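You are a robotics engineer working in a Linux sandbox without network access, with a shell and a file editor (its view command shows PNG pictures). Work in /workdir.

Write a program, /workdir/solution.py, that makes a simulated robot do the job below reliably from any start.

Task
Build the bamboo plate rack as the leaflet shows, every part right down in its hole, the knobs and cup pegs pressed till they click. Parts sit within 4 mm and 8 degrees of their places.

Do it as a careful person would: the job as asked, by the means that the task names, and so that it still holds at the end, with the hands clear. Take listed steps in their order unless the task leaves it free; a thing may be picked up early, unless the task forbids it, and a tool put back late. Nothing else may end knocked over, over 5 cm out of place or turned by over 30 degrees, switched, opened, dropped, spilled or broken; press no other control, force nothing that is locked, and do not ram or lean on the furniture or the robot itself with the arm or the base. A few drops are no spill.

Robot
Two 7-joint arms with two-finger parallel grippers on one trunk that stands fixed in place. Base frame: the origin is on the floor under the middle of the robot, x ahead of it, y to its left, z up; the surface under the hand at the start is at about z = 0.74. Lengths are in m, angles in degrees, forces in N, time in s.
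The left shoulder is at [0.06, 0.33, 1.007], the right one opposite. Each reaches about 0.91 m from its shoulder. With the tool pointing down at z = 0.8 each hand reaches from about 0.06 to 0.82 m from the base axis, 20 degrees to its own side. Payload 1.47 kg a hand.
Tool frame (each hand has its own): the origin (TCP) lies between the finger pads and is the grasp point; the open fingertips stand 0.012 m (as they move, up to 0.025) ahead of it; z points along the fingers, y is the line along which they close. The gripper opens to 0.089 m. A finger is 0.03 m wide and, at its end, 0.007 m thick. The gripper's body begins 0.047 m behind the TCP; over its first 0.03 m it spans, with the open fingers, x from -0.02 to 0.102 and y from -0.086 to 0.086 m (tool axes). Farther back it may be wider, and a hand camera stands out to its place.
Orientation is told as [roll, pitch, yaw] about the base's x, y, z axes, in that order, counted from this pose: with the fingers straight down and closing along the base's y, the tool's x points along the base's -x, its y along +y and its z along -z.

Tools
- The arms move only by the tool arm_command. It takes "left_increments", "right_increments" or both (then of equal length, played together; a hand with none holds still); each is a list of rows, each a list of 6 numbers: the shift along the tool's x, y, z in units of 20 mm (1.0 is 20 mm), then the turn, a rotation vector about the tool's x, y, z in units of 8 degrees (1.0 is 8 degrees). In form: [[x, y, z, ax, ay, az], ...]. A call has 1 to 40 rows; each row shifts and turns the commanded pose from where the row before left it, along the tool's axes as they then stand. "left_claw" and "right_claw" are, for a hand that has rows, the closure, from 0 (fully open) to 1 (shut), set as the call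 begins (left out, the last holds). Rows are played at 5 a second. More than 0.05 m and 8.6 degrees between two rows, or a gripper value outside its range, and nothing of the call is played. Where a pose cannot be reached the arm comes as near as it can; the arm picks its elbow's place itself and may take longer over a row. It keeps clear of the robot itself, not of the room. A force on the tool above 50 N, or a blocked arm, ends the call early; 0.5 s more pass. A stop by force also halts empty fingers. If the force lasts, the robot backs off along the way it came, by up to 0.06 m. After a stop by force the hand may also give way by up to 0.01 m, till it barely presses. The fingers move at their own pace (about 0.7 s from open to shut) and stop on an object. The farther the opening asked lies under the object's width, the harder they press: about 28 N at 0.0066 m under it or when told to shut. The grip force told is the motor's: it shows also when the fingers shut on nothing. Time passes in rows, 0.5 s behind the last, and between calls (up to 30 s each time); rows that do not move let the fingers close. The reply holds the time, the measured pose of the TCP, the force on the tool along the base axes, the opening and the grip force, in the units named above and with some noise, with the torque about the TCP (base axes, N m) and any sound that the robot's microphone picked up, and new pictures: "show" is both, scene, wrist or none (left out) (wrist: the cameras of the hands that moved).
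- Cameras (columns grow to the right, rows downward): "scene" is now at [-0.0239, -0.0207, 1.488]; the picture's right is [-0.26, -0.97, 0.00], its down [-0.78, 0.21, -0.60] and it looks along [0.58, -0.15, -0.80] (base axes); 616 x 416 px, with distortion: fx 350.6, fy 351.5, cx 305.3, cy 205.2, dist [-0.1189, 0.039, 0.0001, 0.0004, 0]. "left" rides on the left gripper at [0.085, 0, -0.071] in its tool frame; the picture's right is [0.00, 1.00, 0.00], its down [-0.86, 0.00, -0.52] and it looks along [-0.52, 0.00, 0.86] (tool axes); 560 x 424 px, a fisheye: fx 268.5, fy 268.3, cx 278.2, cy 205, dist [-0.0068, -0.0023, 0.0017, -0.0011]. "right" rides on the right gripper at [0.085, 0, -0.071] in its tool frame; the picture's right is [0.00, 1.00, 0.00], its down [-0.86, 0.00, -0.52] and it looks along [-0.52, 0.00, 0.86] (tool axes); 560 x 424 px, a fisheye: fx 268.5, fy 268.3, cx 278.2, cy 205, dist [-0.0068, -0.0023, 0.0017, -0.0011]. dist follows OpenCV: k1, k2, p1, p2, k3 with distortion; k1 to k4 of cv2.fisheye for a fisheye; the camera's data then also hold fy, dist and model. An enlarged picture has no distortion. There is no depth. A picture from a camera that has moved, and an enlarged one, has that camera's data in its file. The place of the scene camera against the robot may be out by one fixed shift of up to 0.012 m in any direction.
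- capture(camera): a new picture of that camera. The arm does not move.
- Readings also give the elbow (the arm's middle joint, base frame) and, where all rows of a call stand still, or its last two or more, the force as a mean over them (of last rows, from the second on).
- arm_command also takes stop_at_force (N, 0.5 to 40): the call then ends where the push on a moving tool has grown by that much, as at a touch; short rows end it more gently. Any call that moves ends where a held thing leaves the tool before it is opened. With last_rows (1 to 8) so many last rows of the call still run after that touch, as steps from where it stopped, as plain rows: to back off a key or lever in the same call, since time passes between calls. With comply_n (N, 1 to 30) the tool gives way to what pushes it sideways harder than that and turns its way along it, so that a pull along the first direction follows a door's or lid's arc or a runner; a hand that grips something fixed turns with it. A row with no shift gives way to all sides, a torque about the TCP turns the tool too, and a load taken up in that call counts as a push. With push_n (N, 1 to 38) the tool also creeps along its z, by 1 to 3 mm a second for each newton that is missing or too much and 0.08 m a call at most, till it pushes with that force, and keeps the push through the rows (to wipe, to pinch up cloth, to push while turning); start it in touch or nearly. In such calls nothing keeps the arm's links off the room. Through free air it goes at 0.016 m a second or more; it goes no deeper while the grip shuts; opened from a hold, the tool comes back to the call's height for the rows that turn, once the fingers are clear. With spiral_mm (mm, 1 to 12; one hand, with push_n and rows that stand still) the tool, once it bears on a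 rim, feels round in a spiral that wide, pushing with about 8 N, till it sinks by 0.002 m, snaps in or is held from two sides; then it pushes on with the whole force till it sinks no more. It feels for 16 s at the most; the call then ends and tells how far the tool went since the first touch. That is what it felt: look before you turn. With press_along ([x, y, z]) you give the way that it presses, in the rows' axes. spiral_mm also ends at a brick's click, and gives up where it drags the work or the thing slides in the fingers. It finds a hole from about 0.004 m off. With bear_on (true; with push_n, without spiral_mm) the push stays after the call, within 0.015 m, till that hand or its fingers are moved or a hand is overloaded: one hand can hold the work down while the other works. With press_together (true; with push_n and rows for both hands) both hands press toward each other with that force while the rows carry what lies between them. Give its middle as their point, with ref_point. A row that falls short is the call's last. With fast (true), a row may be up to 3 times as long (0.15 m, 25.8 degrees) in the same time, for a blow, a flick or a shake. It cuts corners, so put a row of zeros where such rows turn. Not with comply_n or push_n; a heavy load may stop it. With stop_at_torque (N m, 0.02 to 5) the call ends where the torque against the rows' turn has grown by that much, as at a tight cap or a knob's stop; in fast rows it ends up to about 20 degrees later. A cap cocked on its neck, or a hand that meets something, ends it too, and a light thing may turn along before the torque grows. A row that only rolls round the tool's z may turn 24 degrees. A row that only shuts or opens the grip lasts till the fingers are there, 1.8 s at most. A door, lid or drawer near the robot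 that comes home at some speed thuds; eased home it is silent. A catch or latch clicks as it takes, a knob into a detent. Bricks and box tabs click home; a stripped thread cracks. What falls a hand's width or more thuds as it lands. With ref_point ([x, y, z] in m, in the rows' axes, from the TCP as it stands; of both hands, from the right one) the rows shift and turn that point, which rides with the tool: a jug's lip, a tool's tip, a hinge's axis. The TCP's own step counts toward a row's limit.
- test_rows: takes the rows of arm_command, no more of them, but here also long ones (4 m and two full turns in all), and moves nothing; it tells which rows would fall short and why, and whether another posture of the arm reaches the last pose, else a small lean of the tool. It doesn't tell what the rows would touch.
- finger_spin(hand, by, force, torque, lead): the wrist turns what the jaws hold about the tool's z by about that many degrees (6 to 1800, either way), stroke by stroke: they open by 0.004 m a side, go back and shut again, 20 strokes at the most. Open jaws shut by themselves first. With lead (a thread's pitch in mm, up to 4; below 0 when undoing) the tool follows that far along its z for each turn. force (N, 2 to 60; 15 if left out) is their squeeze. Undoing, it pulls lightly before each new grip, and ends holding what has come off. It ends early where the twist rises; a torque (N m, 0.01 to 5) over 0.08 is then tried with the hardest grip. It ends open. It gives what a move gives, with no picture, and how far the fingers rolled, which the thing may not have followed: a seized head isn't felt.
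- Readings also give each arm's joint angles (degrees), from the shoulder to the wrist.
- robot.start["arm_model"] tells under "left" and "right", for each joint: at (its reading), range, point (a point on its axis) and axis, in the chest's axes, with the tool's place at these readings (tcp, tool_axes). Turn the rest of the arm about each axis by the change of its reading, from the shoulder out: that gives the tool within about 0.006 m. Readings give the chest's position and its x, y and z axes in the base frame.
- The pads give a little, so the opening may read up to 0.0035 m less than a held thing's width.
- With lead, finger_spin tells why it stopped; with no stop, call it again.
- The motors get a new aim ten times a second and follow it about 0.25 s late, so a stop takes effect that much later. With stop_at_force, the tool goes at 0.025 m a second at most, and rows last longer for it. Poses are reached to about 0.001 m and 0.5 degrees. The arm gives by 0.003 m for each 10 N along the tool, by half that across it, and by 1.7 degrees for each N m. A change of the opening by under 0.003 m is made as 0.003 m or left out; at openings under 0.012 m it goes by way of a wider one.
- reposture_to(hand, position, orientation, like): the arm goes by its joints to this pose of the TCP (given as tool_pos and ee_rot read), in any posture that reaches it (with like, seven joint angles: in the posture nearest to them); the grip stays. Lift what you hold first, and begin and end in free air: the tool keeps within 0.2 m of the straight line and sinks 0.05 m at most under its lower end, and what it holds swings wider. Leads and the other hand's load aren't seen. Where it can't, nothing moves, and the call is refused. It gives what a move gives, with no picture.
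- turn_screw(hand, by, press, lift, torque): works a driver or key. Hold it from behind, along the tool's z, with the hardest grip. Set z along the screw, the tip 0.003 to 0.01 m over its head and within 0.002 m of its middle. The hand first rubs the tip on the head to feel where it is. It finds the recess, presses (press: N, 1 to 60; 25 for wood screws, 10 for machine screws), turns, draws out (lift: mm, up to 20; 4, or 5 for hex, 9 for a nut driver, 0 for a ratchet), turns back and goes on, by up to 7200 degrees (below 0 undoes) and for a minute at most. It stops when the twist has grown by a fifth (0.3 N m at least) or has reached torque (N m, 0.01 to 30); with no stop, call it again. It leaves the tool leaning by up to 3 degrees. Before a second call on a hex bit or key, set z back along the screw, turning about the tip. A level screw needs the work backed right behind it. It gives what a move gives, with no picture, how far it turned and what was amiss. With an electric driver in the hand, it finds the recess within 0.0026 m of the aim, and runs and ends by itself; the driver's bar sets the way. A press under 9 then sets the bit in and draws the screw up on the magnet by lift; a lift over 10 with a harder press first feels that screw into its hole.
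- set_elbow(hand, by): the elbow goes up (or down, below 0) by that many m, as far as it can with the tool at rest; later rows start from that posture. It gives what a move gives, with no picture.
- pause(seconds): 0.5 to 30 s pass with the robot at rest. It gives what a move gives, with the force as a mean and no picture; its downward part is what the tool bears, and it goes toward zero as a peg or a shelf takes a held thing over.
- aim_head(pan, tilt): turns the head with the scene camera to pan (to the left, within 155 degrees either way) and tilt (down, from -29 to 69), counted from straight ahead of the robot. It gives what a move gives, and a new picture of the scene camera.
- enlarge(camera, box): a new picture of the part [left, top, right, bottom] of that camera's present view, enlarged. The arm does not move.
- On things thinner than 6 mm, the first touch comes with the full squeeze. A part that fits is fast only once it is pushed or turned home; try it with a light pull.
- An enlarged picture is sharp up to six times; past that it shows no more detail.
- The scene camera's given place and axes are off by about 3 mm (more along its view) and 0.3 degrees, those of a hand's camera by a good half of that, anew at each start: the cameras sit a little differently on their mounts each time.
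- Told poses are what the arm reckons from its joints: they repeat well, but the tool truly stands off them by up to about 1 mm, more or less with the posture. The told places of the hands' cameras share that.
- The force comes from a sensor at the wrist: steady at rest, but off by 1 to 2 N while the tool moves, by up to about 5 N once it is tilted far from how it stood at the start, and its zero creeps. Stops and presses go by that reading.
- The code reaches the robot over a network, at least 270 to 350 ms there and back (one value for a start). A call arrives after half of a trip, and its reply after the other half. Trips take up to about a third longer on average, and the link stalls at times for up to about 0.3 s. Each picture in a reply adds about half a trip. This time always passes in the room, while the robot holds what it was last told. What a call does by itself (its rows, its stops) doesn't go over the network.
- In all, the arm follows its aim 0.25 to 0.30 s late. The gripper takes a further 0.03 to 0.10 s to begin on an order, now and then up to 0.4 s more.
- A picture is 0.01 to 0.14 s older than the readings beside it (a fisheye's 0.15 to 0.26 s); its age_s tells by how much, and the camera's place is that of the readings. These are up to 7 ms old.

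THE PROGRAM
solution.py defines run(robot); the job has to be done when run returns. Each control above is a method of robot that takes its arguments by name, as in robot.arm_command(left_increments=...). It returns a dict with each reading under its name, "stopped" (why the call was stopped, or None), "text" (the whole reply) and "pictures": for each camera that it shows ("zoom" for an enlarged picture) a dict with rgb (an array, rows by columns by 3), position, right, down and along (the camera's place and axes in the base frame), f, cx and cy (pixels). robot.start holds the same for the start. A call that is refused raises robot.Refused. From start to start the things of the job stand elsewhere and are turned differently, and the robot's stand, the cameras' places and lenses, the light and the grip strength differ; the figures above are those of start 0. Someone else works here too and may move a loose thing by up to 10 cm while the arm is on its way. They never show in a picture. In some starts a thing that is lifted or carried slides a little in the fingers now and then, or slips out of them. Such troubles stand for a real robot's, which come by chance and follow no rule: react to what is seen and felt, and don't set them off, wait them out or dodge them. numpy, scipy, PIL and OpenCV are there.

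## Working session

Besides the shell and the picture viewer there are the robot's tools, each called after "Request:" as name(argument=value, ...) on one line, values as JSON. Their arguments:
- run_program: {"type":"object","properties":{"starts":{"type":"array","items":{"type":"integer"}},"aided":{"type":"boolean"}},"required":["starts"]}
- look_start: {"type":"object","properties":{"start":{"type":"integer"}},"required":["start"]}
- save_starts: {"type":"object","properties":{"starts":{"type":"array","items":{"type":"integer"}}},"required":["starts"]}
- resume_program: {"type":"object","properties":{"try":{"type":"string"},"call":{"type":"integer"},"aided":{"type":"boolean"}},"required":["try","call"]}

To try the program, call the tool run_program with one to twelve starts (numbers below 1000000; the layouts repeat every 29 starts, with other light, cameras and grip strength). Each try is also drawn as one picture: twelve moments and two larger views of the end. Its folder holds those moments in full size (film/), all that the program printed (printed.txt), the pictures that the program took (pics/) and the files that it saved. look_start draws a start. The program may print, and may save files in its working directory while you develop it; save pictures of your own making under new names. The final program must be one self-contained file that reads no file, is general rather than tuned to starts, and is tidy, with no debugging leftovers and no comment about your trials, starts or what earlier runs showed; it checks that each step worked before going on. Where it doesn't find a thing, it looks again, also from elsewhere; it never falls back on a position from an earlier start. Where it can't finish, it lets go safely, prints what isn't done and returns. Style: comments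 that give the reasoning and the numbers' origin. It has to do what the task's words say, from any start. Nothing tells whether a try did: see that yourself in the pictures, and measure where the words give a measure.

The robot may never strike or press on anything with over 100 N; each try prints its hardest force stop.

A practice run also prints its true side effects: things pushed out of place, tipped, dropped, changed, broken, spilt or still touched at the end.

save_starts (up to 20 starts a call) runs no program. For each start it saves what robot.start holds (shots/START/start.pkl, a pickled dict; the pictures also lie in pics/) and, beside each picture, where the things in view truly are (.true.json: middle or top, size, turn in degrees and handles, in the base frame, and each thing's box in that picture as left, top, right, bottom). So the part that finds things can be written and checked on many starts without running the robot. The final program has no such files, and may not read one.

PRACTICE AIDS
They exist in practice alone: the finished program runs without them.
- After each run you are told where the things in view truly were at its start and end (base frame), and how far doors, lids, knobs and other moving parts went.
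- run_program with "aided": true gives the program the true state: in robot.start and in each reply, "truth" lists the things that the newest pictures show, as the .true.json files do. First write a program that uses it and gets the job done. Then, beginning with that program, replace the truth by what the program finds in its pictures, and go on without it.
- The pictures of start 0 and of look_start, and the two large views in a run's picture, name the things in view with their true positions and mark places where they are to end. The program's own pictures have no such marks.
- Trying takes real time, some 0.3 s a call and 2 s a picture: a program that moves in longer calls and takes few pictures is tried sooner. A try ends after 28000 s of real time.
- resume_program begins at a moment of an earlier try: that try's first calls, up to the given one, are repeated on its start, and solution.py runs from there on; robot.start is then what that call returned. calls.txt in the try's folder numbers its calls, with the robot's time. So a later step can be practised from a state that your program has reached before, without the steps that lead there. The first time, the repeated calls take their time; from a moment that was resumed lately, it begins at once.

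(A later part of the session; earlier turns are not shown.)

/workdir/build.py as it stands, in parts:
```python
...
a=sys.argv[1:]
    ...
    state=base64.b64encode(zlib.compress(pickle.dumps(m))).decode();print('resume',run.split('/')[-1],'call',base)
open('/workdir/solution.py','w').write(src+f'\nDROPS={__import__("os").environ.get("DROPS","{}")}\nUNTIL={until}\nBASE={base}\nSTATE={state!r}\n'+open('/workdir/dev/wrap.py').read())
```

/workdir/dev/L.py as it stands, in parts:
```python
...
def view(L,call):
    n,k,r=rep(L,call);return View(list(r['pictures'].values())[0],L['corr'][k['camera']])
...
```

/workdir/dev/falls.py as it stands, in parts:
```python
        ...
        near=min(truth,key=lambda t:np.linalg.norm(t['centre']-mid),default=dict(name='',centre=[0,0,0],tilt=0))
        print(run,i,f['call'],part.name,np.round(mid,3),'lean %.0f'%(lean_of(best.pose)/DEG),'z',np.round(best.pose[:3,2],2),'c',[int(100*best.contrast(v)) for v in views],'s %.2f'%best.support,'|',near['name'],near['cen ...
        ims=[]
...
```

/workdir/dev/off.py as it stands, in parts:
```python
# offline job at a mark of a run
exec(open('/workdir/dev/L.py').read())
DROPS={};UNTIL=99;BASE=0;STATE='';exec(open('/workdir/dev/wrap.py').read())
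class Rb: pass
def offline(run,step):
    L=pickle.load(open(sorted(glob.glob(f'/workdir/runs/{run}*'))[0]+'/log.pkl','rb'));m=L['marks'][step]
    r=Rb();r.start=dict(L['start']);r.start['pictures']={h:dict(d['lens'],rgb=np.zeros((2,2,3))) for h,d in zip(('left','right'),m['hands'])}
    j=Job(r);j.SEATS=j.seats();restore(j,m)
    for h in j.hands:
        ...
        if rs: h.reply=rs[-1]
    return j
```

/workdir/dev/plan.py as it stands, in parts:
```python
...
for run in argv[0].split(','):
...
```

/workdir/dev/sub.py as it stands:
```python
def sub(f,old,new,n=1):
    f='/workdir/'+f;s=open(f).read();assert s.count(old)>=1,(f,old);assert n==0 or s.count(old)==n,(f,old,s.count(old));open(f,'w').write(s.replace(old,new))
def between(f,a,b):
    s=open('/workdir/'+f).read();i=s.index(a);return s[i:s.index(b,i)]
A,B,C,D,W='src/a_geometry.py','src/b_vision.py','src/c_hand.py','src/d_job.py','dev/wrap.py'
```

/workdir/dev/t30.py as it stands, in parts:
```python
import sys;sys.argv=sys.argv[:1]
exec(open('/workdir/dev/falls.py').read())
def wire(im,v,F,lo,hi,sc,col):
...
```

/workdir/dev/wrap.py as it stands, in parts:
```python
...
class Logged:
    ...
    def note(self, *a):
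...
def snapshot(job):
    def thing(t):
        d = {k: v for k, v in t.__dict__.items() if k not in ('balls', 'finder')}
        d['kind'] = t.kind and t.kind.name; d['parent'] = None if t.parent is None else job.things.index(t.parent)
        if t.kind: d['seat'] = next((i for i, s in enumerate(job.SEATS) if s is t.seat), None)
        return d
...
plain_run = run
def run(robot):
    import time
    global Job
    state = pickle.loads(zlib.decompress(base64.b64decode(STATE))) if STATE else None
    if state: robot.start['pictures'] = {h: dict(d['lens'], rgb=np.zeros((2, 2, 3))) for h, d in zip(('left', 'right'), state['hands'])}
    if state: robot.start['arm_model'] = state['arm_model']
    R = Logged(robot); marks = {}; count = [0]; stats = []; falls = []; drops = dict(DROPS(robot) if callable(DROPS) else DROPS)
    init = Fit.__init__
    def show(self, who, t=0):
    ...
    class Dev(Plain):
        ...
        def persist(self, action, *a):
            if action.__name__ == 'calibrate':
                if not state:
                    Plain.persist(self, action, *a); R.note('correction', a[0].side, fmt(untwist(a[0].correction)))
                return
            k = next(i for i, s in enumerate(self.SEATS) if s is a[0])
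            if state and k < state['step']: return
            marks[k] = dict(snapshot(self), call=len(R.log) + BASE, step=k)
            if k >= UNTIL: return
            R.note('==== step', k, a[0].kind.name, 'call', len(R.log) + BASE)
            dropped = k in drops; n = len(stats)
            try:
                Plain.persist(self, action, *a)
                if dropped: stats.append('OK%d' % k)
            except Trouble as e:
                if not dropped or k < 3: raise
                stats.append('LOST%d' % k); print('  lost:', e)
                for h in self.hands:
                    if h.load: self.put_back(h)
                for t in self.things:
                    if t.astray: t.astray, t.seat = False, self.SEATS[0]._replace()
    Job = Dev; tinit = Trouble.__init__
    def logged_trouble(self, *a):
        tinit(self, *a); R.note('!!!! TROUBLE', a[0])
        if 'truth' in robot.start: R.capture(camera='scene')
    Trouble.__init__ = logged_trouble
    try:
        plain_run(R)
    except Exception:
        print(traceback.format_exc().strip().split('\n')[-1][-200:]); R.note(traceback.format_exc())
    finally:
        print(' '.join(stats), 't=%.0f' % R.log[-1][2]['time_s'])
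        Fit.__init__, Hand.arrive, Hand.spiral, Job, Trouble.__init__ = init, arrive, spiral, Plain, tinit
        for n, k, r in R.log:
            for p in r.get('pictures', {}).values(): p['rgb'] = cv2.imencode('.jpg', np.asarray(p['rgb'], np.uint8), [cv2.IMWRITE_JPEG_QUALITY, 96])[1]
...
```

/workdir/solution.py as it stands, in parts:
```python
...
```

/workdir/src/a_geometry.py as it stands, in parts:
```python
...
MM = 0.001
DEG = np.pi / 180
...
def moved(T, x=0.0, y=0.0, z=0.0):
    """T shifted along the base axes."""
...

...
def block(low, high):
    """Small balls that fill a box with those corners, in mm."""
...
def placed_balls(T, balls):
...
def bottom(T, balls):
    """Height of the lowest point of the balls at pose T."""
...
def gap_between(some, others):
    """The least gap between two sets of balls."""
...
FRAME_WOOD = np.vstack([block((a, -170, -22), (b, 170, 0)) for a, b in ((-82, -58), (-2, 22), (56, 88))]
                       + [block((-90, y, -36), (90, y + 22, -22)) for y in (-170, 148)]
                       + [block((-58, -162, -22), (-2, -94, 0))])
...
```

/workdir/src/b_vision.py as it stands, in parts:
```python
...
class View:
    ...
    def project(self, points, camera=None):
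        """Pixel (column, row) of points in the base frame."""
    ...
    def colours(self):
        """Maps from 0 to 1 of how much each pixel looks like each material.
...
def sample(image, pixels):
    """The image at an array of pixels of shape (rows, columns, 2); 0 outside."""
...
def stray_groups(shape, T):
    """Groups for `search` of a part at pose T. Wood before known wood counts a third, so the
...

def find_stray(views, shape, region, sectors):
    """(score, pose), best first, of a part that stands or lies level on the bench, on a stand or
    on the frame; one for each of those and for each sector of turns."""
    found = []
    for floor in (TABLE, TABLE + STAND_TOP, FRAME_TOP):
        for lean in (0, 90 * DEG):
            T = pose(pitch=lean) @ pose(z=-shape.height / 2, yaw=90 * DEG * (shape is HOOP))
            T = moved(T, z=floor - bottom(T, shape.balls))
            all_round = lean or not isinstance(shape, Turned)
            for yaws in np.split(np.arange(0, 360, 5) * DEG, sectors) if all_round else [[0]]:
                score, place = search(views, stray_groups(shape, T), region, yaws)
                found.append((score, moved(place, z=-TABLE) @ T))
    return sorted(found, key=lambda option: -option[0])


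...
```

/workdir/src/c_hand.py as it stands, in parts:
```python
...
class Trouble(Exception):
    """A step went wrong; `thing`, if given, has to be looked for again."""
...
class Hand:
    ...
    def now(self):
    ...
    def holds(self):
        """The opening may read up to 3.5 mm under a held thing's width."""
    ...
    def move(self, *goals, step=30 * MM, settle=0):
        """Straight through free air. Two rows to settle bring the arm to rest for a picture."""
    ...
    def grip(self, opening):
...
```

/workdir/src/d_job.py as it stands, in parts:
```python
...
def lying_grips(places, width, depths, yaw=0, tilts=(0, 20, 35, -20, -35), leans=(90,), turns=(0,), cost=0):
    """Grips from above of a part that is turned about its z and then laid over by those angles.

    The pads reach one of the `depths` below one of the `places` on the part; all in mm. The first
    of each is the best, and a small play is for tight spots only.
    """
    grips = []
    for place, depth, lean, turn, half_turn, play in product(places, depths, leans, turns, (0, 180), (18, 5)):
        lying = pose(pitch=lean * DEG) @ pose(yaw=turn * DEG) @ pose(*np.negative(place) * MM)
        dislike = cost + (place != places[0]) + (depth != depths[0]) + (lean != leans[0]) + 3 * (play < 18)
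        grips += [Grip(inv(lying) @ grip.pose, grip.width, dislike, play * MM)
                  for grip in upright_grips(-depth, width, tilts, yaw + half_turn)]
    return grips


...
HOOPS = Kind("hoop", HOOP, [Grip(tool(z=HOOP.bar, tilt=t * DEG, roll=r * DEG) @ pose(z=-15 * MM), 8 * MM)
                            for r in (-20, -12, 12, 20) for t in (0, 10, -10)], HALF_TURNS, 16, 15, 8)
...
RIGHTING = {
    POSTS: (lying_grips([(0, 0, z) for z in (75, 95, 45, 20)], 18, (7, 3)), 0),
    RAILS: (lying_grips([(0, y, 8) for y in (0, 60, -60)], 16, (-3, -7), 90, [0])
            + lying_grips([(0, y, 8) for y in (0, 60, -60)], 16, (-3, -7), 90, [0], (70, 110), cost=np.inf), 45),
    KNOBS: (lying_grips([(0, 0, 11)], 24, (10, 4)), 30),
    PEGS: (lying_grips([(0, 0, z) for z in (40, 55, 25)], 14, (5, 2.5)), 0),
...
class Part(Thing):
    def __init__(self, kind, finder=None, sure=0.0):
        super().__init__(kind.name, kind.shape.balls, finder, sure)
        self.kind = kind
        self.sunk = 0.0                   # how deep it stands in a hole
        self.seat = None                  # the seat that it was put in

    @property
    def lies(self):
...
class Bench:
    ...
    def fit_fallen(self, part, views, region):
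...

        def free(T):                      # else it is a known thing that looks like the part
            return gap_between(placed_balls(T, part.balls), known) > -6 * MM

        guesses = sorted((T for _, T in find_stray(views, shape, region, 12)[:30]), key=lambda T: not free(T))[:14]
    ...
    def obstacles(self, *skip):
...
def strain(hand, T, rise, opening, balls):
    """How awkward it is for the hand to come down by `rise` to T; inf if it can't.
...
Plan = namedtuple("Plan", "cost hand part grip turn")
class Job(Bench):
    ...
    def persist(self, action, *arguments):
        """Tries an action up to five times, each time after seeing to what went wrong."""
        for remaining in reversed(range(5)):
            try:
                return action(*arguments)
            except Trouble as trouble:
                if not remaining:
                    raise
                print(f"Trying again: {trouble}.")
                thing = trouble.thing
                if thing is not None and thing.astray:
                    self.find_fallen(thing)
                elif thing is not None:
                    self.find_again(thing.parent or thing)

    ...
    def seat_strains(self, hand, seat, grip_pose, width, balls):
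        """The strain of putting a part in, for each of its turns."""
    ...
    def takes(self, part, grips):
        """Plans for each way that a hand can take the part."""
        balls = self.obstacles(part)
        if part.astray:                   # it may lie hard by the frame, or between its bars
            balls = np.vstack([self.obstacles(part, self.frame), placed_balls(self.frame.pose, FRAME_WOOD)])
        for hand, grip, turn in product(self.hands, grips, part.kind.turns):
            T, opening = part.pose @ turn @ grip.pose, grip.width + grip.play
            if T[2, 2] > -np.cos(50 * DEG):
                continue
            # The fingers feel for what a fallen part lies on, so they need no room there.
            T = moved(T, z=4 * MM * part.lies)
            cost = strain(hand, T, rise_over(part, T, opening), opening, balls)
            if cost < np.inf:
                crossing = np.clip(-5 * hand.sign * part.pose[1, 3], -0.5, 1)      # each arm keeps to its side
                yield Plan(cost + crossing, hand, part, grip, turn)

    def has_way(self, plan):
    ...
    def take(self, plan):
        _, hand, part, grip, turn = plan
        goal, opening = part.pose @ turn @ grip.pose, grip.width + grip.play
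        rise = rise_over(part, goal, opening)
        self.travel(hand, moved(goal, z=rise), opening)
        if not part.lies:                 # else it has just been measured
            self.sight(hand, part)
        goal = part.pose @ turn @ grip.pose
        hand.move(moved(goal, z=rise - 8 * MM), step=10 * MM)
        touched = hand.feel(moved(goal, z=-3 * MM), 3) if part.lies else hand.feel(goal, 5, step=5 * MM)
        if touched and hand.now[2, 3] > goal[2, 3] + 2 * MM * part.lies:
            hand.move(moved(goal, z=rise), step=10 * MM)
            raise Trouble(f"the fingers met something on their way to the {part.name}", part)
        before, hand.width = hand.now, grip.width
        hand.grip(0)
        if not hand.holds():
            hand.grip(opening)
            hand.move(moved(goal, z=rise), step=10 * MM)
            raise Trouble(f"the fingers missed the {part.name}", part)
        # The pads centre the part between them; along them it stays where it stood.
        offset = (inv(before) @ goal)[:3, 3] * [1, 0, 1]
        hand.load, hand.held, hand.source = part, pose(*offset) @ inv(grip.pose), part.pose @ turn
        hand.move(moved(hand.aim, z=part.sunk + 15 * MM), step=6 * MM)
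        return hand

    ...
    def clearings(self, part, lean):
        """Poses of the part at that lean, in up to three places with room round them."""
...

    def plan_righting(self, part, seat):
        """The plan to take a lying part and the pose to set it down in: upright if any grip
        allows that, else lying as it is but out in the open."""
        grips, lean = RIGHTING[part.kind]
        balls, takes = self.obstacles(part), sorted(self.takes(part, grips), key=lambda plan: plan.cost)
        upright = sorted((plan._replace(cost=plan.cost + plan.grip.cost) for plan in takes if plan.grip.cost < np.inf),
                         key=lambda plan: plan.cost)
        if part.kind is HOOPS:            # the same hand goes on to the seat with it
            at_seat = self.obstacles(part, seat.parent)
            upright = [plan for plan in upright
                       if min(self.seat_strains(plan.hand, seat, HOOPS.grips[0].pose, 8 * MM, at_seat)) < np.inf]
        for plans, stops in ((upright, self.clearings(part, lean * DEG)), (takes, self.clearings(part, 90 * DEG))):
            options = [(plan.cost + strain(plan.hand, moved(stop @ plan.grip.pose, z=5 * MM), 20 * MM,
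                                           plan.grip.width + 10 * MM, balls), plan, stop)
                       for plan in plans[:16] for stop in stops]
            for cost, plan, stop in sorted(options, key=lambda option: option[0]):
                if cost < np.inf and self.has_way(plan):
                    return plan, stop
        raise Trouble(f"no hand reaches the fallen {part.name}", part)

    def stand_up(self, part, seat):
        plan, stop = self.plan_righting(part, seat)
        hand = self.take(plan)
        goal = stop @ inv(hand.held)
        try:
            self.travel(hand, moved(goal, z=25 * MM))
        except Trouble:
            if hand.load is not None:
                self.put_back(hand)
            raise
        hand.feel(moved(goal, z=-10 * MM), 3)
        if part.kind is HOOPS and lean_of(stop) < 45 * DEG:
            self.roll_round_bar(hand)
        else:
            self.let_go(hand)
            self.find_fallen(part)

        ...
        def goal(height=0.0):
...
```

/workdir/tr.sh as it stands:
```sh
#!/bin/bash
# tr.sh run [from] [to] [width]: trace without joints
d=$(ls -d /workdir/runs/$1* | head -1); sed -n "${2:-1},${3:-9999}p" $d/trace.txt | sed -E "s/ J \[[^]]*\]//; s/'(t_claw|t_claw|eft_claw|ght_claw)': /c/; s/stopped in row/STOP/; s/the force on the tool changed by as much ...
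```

View /workdir/v/a.png

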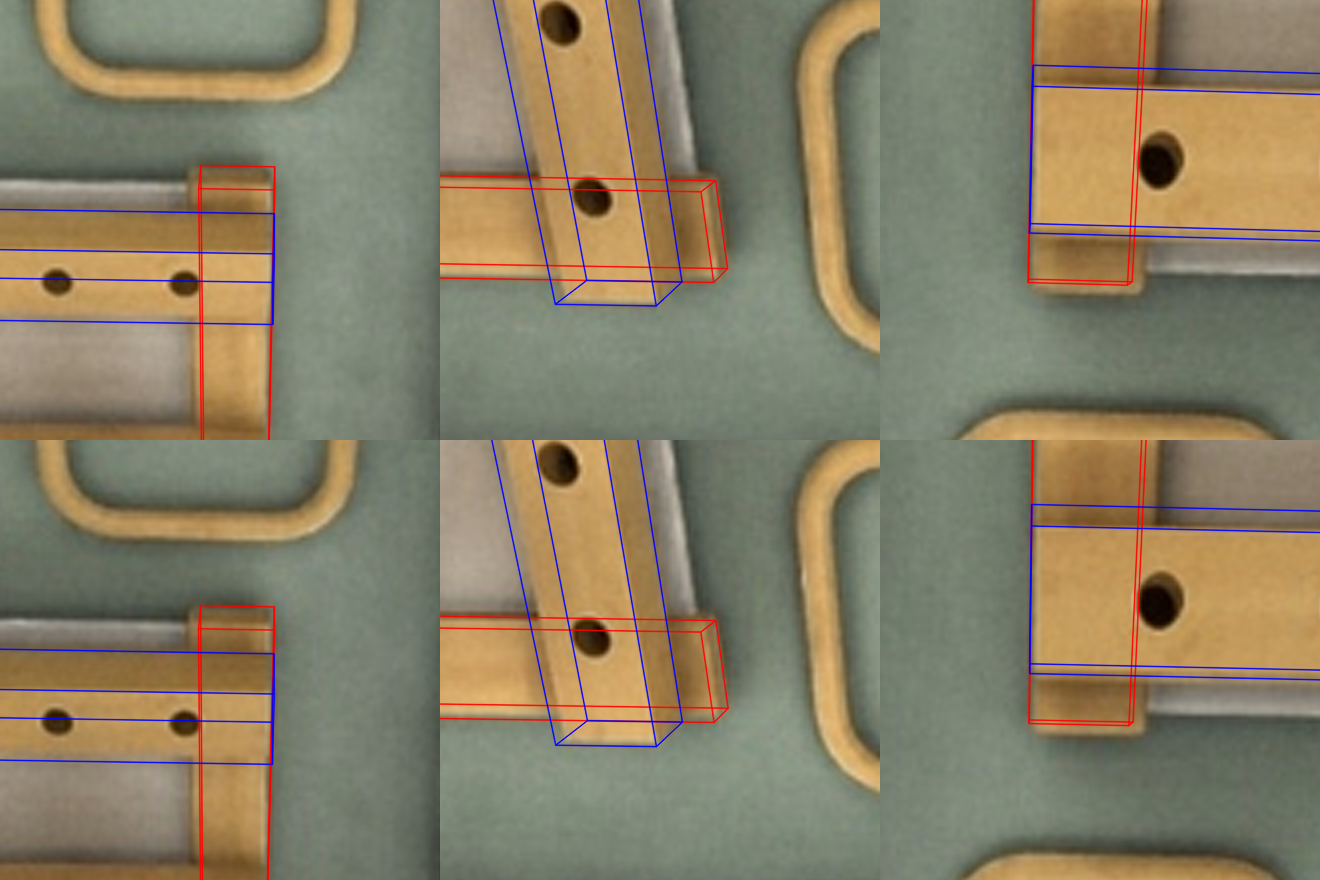

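```bash
cd /workdir && cat > /tmp/e.py <<'E'
exec(open('/workdir/dev/sub.py').read())
sub(A,"block((-90, y, -36), (90, y + 22, -22)) for y in (-170, 148)","block((-93, y, -36), (93, y + 24, -20)) for y in (-170, 146)")
sub(D,between(D,"    def plan_righting","    def stand_up"),'''    def plan_righting(self, part, seat):
        """The plan to take a lying part and the pose to set it down in: upright if any grip
        allows that, else lying as it is but where it is easy to take again."""
        (grips, lean), balls = RIGHTING[part.kind], self.obstacles(part)

        def strain_at(stop, hand, grip):
            return strain(hand, moved(stop @ grip.pose, z=5 * MM), 25 * MM, grip.width + grip.play, balls)

        def options():
            takes = sorted(self.takes(part, grips), key=lambda plan: plan.cost)
            hands = [hand for hand in self.hands if part.kind is not HOOPS      # that hand goes on to the seat
                     or min(self.seat_strains(hand, seat, HOOPS.grips[0].pose, 8 * MM, self.obstacles(part, seat.parent))) < np.inf]
            upright = sorted((plan for plan in takes if plan.hand in hands), key=lambda plan: plan.cost + plan.grip.cost)
            stops = self.clearings(part, lean * DEG)
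            yield [(plan.cost + plan.grip.cost + strain_at(stop, plan.hand, plan.grip), plan, stop)
                   for plan in upright[:16] if plan.grip.cost < np.inf for stop in stops]
            stops = [(stop, min(strain_at(stop, hand, grip) for hand in hands for grip in grips if not grip.cost))
                     for stop in self.clearings(part, 90 * DEG)]
            yield [(plan.cost + later + strain_at(stop, plan.hand, plan.grip), plan, stop)
                   for plan in takes[:16] for stop, later in stops if later < np.inf]

        for some in options():
            for cost, plan, stop in sorted(some, key=lambda option: option[0]):
                if cost < np.inf and self.has_way(plan):
                    return plan, stop
        raise Trouble(f"no hand reaches the fallen {part.name}", part)

''')
sub(D,'''                yield Plan(cost + crossing, hand, part, grip, turn)''','''                failed = sum(np.linalg.norm(T[:3, 3] - place) < 7 * MM for place in part.misses)
                yield Plan(cost + crossing + 5 * failed + 3 * (grip.play < 10 * MM), hand, part, grip, turn)''')
sub(D," + (lean != leans[0]) + 3 * (play < 18)"," + (lean != leans[0])")
sub(D,'''        self.seat = None                  # the seat that it was put in
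''','''        self.seat = None                  # the seat that it was put in
        self.misses = []                  # places of the TCP at which a grip of it failed
''')
sub(D,between(D,"        if touched and hand.now[2, 3] > goal[2, 3] + 2 * MM * part.lies:","        # The pads centre"),'''        before, hand.width = hand.now, grip.width
        blocked = touched and before[2, 3] > goal[2, 3] + 2 * MM * part.lies
        if not blocked:
            hand.grip(0)
        if blocked or not hand.holds():
            part.misses.append(goal[:3, 3])
            hand.grip(opening)
            hand.move(moved(goal, z=rise), step=10 * MM)
            raise Trouble(f"the fingers {'met something on their way to' if blocked else 'missed'} the {part.name}", part)
''')
sub(W,"if k not in ('balls', 'finder')","if k not in ('balls', 'finder', 'misses')")
E
python3 /tmp/e.py; python3 dev/plan.py 026 0 1;  SLIP=404 python3 build.py 15 020_start14 14
```

```text
026 0 hoop [-0.031  0.116  0.004] lean 91 56 left cost 0.9/inf play 18 hand lean 1 -> 0 [0.43  0.116 0.744] 90 4s
026 1 hoop [-0.161  0.148 -0.031] lean 90 129 right cost 2.7/0.0 play 18 hand lean 1 -> 90 [0.424 0.07  0.74 ] 0 4s
resume 020_start14 call 404
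```

Request:
resume_program(try="020_start14", call=404, aided=true)

```text
start 14: the program ran to its end; ended at 1042 s after 78 calls; force stops 0; side effects: pr hoop5 is still touched; picture: runs/028_start14/film.png
truly, at the start (base frame, m): plate rack frame middle [0.564, -0.098, 0.758], turned -97.0 degrees; plate hoop middle [0.395, 0.199, 0.791], turned -4.0 degrees; plate hoop middle [0.435, 0.196, 0.791], turned -4.0 degrees; plate hoop middle [0.475, 0.193, 0.791], turned -4.0 degrees; plate hoop middle [0.515, 0.191, 0.791], turned -4.0 degrees; plate hoop middle [0.555, 0.188, 0.791], turned -4.0 degrees; plate hoop middle [0.595, 0.185, 0.791], turned -4.0 degrees; plate hoop middle [0.635, 0.182, 0.791], turned -4.0 degrees; cup rail middle [0.415, -0.151, 0.748], turned -91.0 degrees; rack post middle [0.643, -0.4, 0.813], turned -92.0 degrees; rack post middle [0.641, -0.46, 0.813], turned -92.0 degrees; spoon pot middle [0.427, -0.502, 0.782], turned -150.0 degrees; post knob middle [0.561, -0.334, 0.751], turned 77.0 degrees; post knob middle [0.489, -0.325, 0.751], turned -78.0 degrees; cup peg middle [0.583, -0.398, 0.787], turned -92.0 degrees; cup peg middle [0.581, -0.457, 0.787], turned -92.0 degrees
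truly, at the end (base frame, m): plate rack frame middle [0.563, -0.098, 0.758], turned -97.0 degrees; plate hoop middle [0.525, -0.164, 0.807], turned -97.0 degrees; plate hoop middle [0.529, -0.128, 0.807], turned -97.0 degrees; plate hoop middle [0.534, -0.092, 0.807], turned -97.0 degrees; plate hoop middle [0.538, -0.056, 0.807], turned -97.0 degrees; plate hoop middle [0.542, -0.021, 0.807], turned -97.0 degrees; plate hoop middle [0.04, 0.193, 0.075], turned 33.0 degrees; plate hoop middle [0.635, 0.182, 0.791], turned -4.0 degrees; cup rail middle [0.634, -0.107, 0.876], turned -97.0 degrees; rack post middle [0.652, 0.042, 0.825], turned -52.0 degrees; rack post middle [0.617, -0.256, 0.825], turned -7.0 degrees; spoon pot middle [0.427, -0.502, 0.782], turned -150.0 degrees; post knob middle [0.617, -0.256, 0.895], turned 145.0 degrees; post knob middle [0.652, 0.042, 0.895], turned -36.0 degrees; cup peg middle [0.623, -0.199, 0.911], turned 23.0 degrees; cup peg middle [0.638, -0.076, 0.911], turned 23.0 degrees
Trying again: the fingers missed the hoop.
Trying again: no hand reaches the fallen hoop.
Trying again: no hand reaches the fallen hoop.
Trying again: no hand reaches the fallen hoop.
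Stopped: the fingers missed the hoop.
Not fitted: hoop, hoop, pot
fhoop91 fhoop90 fhoop91 fhoop91 fhoop90 t=1042
```

```bash
cd /workdir && ./tr.sh 028 1 200 170 | grep -v -E "enlarge|capture|,1.0[0-9]*\] " | head -42; python3 -c "
import cv2,glob,numpy as np
f=sorted(glob.glob('/workdir/runs/028*/fallen*'))[:2];cv2.imwrite('/workdir/v/a.png',np.vstack([cv2.imread(x) for x in f]))"
```

```text
   fallen 11 [0.54,0.0131,0.7765] lean 91 c[34,39,55] s0.54
   truth [(plate hoop,[0.542,-0.021,0.807],0)]
==== step 14 hoop call 413
   righting right cost 3.5 lean at take 21 stop [ 0.436 -0.335  0.74 ] 0
416 t=836.9 r n=0 [0.5455,0.0639,0.8669] [-20.7,-0.6,-6.5] F [0.3,0.4,0.2] w 0.0234 0.1  
417 t=838.6 r n=4 [0.5455,0.0632,0.8271] [-20.7,-0.6,-6.6] F [-0.3,0.2,-0.1] w 0.0269 0.1 c0.71 
418 t=839.7 r n=1 [0.5459,0.0634,0.8192] [-20.7,-0.5,-6.6] F [0.0,0.0,0.2] w 0.0269 0.1 c0.71 
419 t=843.2 r n=13 [0.546,0.0632,0.7938] [-20.7,-0.5,-6.6] F [-0.2,0.3,0.1] w 0.0269 0.0 at_force: 3,c0.71 
420 t=845.1 r n=3 [0.5461,0.0633,0.794] [-20.6,-0.6,-6.6] F [-0.2,0.3,0.1] w 0.0 20.6 c1.0 
421 t=847.0 r n=3 [0.5461,0.0633,0.794] [-20.6,-0.6,-6.6] F [-0.2,0.2,0.3] w 0.0259 0.0 c0.71 
422 t=848.7 r n=4 [0.5461,0.0634,0.8265] [-20.6,-0.5,-6.6] F [-0.1,0.1,-0.1] w 0.0259 0.1 c0.71 
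!!!! TROUBLE the fingers missed the hoop
424 t=850.5 r n=1 [0.5455,0.0636,0.846] [-20.7,-0.5,-6.6] F [0.0,0.1,-0.2] w 0.0259 0.0 c0.71 
   fallen 0 [0.6203,0.0131,0.7607] lean 90 c[78,73,3] s1.00
   truth [(rack post,[0.652,0.042,0.825],0)]
!!!! TROUBLE no hand reaches the fallen hoop
   fallen 14 [0.6172,0.0198,0.7495] lean 91 c[74,74,81] s0.98
   truth [(rack post,[0.652,0.042,0.825],0)]
!!!! TROUBLE no hand reaches the fallen hoop
   fallen 10 [0.6226,0.0196,0.7696] lean 91 c[68,58,79] s0.67
   truth [(rack post,[0.652,0.042,0.825],0)]
!!!! TROUBLE no hand reaches the fallen hoop
   fallen 4 [0.5553,0.0208,0.7759] lean 90 c[55,65,43] s0.64
   truth [(plate hoop,[0.542,-0.021,0.807],0)]
   righting right cost 3.0 lean at take 20 stop [ 0.436 -0.335  0.74 ] 0
470 t=1020.2 r n=0 [0.5607,0.0693,0.8456] [-20.3,0.2,-6.7] F [0.3,0.1,-0.5] w 0.0259 0.1  
      miss [0.20 -1.07 1.37 | 0.20 0.24 0.05]
471 t=1022.5 r n=3 [0.561,0.0703,0.8267] [-20.1,0.2,-6.7] F [-0.2,0.0,0.0] w 0.0259 0.1 c0.71 
472 t=1023.6 r n=1 [0.5614,0.0707,0.8188] [-20.1,0.2,-6.8] F [0.0,-0.1,-0.2] w 0.0259 0.1 c0.71 
473 t=1027.2 r n=13 [0.5615,0.071,0.7946] [-20.1,0.2,-6.8] F [-0.1,-0.1,-0.1] w 0.0259 0.0 at_force: 3,c0.71 
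474 t=1029.1 r n=3 [0.5614,0.071,0.7943] [-20.1,0.2,-6.8] F [0.0,-0.1,-0.2] w 0.0 21.4 c1.0 
475 t=1031.0 r n=3 [0.5614,0.071,0.7943] [-20.1,0.2,-6.8] F [0.0,-0.2,-0.2] w 0.0259 0.2 c0.71 
476 t=1032.7 r n=4 [0.5616,0.0713,0.8268] [-20.1,0.2,-6.7] F [0.0,-0.2,-0.3] w 0.0259 0.1 c0.71 
!!!! TROUBLE the fingers missed the hoop
479 t=1036.1 r n=1 [0.5612,0.0719,0.8464] [-20.1,0.2,-6.7] F [0.0,0.0,0.2] w 0.0259 0.1 c0.71 
```

View /workdir/v/a.png

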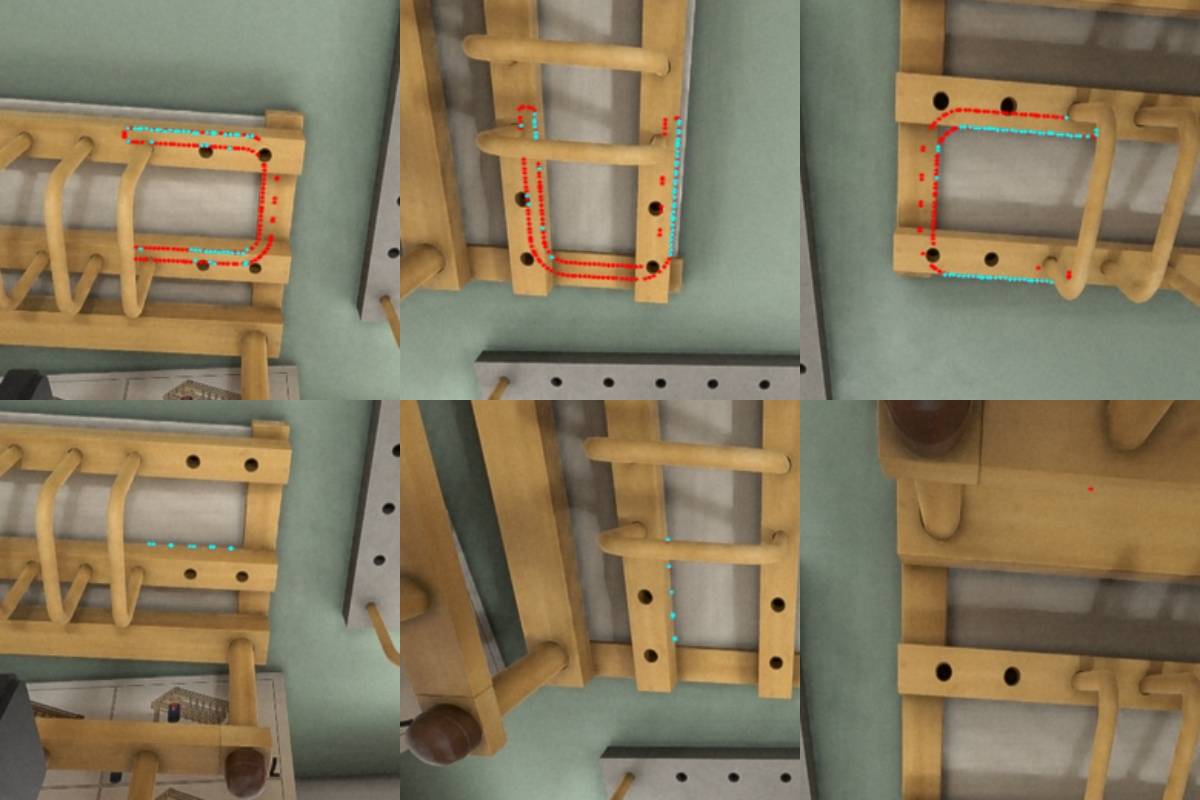

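```bash
cd /workdir && ./tr.sh 028 1 4 170; ./tr.sh 026 1 4 170; sed -n '400,406p' runs/028_start14/calls.txt | cut -c1-150; sed -n '400,406p' runs/020_start14/calls.txt | cut -c1-150; cat > /tmp/e.py <<'E'
exec(open('/workdir/dev/sub.py').read())
sub(B,'''def find_stray(views''','''def stray_share(views, shape, T):
    """The share of the part at pose T that shows as stray."""
    inside = stray_groups(shape, T)[0][1][None]
    return np.mean([sample(view.colours()["stray"], view.project(inside)) for view in views])


def find_stray(views''')
sub(D,'''        def free(T):                      # else it is a known thing that looks like the part
            return gap_between(placed_balls(T, part.balls), known) > -6 * MM
''','''        def free(T):                      # else it is a known thing that looks like the part
            return gap_between(placed_balls(T, part.balls), known) > -6 * MM and stray_share(views, shape, T) > 0.06
''')
sub('dev/falls.py',"'s %.2f'%best.support,","'s %.2f stray %.2f'%(best.support,stray_share(views,part.kind.shape,best.pose)),")
E
python3 /tmp/e.py; python3 dev/falls.py 028,026 0 1 3
```

```text
405 t=793.1 l n=0 [0.4968,0.0482,1.0201] [0.2,0.1,-2.6] F [-0.2,-0.1,0.1] w 0.0077 25.6  
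406 t=795.2 l n=3 [0.4969,0.0481,1.0199] [0.2,0.1,-2.6] F [-0.2,-0.1,0.2] w 0.0889 0.0 c0.0 heard: thud,thud
407 enlarge camera: left,box: [114,0,406,292] 
408 t=798.6 l n=0 [0.4973,0.0478,1.0201] [0.0,-0.1,87.3] F [0.2,0.3,0.9] w 0.0889 0.1  
405 t=793.2 l n=0 [0.5017,0.0563,1.0204] [0.1,-0.2,-1.8] F [-0.1,0.1,0.2] w 0.0 20.8  
406 t=795.5 l n=3 [0.5018,0.0561,1.0202] [0.1,-0.1,-1.7] F [0.0,0.1,0.3] w 0.0889 0.1 c0.0 
407 enlarge camera: left,box: [115,0,411,296] 
408 t=798.9 l n=0 [0.5022,0.0559,1.0204] [0.0,-0.1,88.2] F [0.2,0.4,0.1] w 0.0889 0.0  
400 781.3 s arm_command
401 783.4 s arm_command
402 784.6 s arm_command
403 786.7 s reposture_to
404 788.8 s reposture_to
405 793.1 s reposture_to
406 795.2 s arm_command
400 781.3 s arm_command
401 783.4 s arm_command
402 784.6 s arm_command
403 786.7 s reposture_to
404 788.7 s reposture_to
405 789.1 s capture
406 793.7 s reposture_to
028 0 413 hoop [0.555 0.018 0.771] lean 90 z [ 0.12  0.99 -0.  ] c [61, 60, 64] s 0.00 stray 0.00 | plate hoop [0.542, -0.021, 0.807] 0 20s
028 1 436 hoop [0.619 0.013 0.762] lean 90 z [ 0.12  0.99 -0.  ] c [75, 71, 72] s 0.00 stray 0.00 | rack post [0.652, 0.042, 0.825] 0 19s
028 3 456 hoop [0.617 0.013 0.745] lean 87 z [0.08 1.   0.06] c [70, 76, 76] s 0.00 stray 0.00 | rack post [0.652, 0.042, 0.825] 0 19s
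026 0 413 hoop [0.549 0.021 0.78 ] lean 91 z [-0.17 -0.99 -0.01] c [59, 54, 61] s 0.84 stray 0.13 | plate hoop [0.547, 0.021, 0.78] 90 21s
026 1 434 hoop [0.423 0.068 0.745] lean 90 z [ 0.99 -0.12  0.  ] c [79, 80, 79] s 0.95 stray 0.98 | plate hoop [0.423, 0.069, 0.744] 90 22s
026 3 478 hoop [0.423 0.068 0.745] lean 89 z [ 0.99 -0.12  0.01] c [79, 79, 79] s 0.95 stray 0.98 | plate hoop [0.423, 0.069, 0.744] 90 21s
```

```bash
cd /workdir && cat > /tmp/e.py <<'E'
exec(open('/workdir/dev/sub.py').read())
sub(W,"if t.astray: t.astray, t.seat = False, self.SEATS[0]._replace()","if t.astray: t.astray, t.seat, t.pose = False, self.SEATS[0]._replace(), moved(t.pose, z=-5 * (bottom(t.pose, t.balls) > 0.79))")
sub(W,"def run(robot):","""def some_drops(*sets):
    def choose(robot):
        rng = np.random.default_rng(int(abs(robot.start['right_tool_pos'][1]) * 1e4) + sets[0][0])
        return {k: rng.uniform(0.1, 0.9) for k in sets[rng.integers(len(sets))]}
    return choose
def run(robot):""")
sub('build.py',"""src+f'\\nDROPS={__import__("os").environ.get("DROPS","{}")}\\nUNTIL""","""src+f'\\nUNTIL""")
sub('build.py',"""+open('/workdir/dev/wrap.py').read())""","""+open('/workdir/dev/wrap.py').read()+f'\\nDROPS={__import__("os").environ.get("DROPS","{}")}\\n')""")
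sub(W,"""                print(f"Trying""" if 0 else "    Trouble.__init__ = logged_trouble","    Trouble.__init__ = logged_trouble\n    globals()['print'] = lambda *a: R.note(*a) if str(a[0]).startswith('Trying') and DROPS else __import__('builtins').print(*a)")
E
python3 /tmp/e.py; DROPS="some_drops((1,2,4,7,12),(3,6,10,14,16))" python3 build.py; tail -3 solution.py; python3 -c "exec(open('solution.py').read())"
```

```text
        pickle.dump(dict(start=robot.start, log=R.log, held=R.held, marks=marks, falls=falls, base=BASE, state=state, jpg=True), open('log.pkl', 'wb'))

DROPS=some_drops((1,2,4,7,12),(3,6,10,14,16))
```

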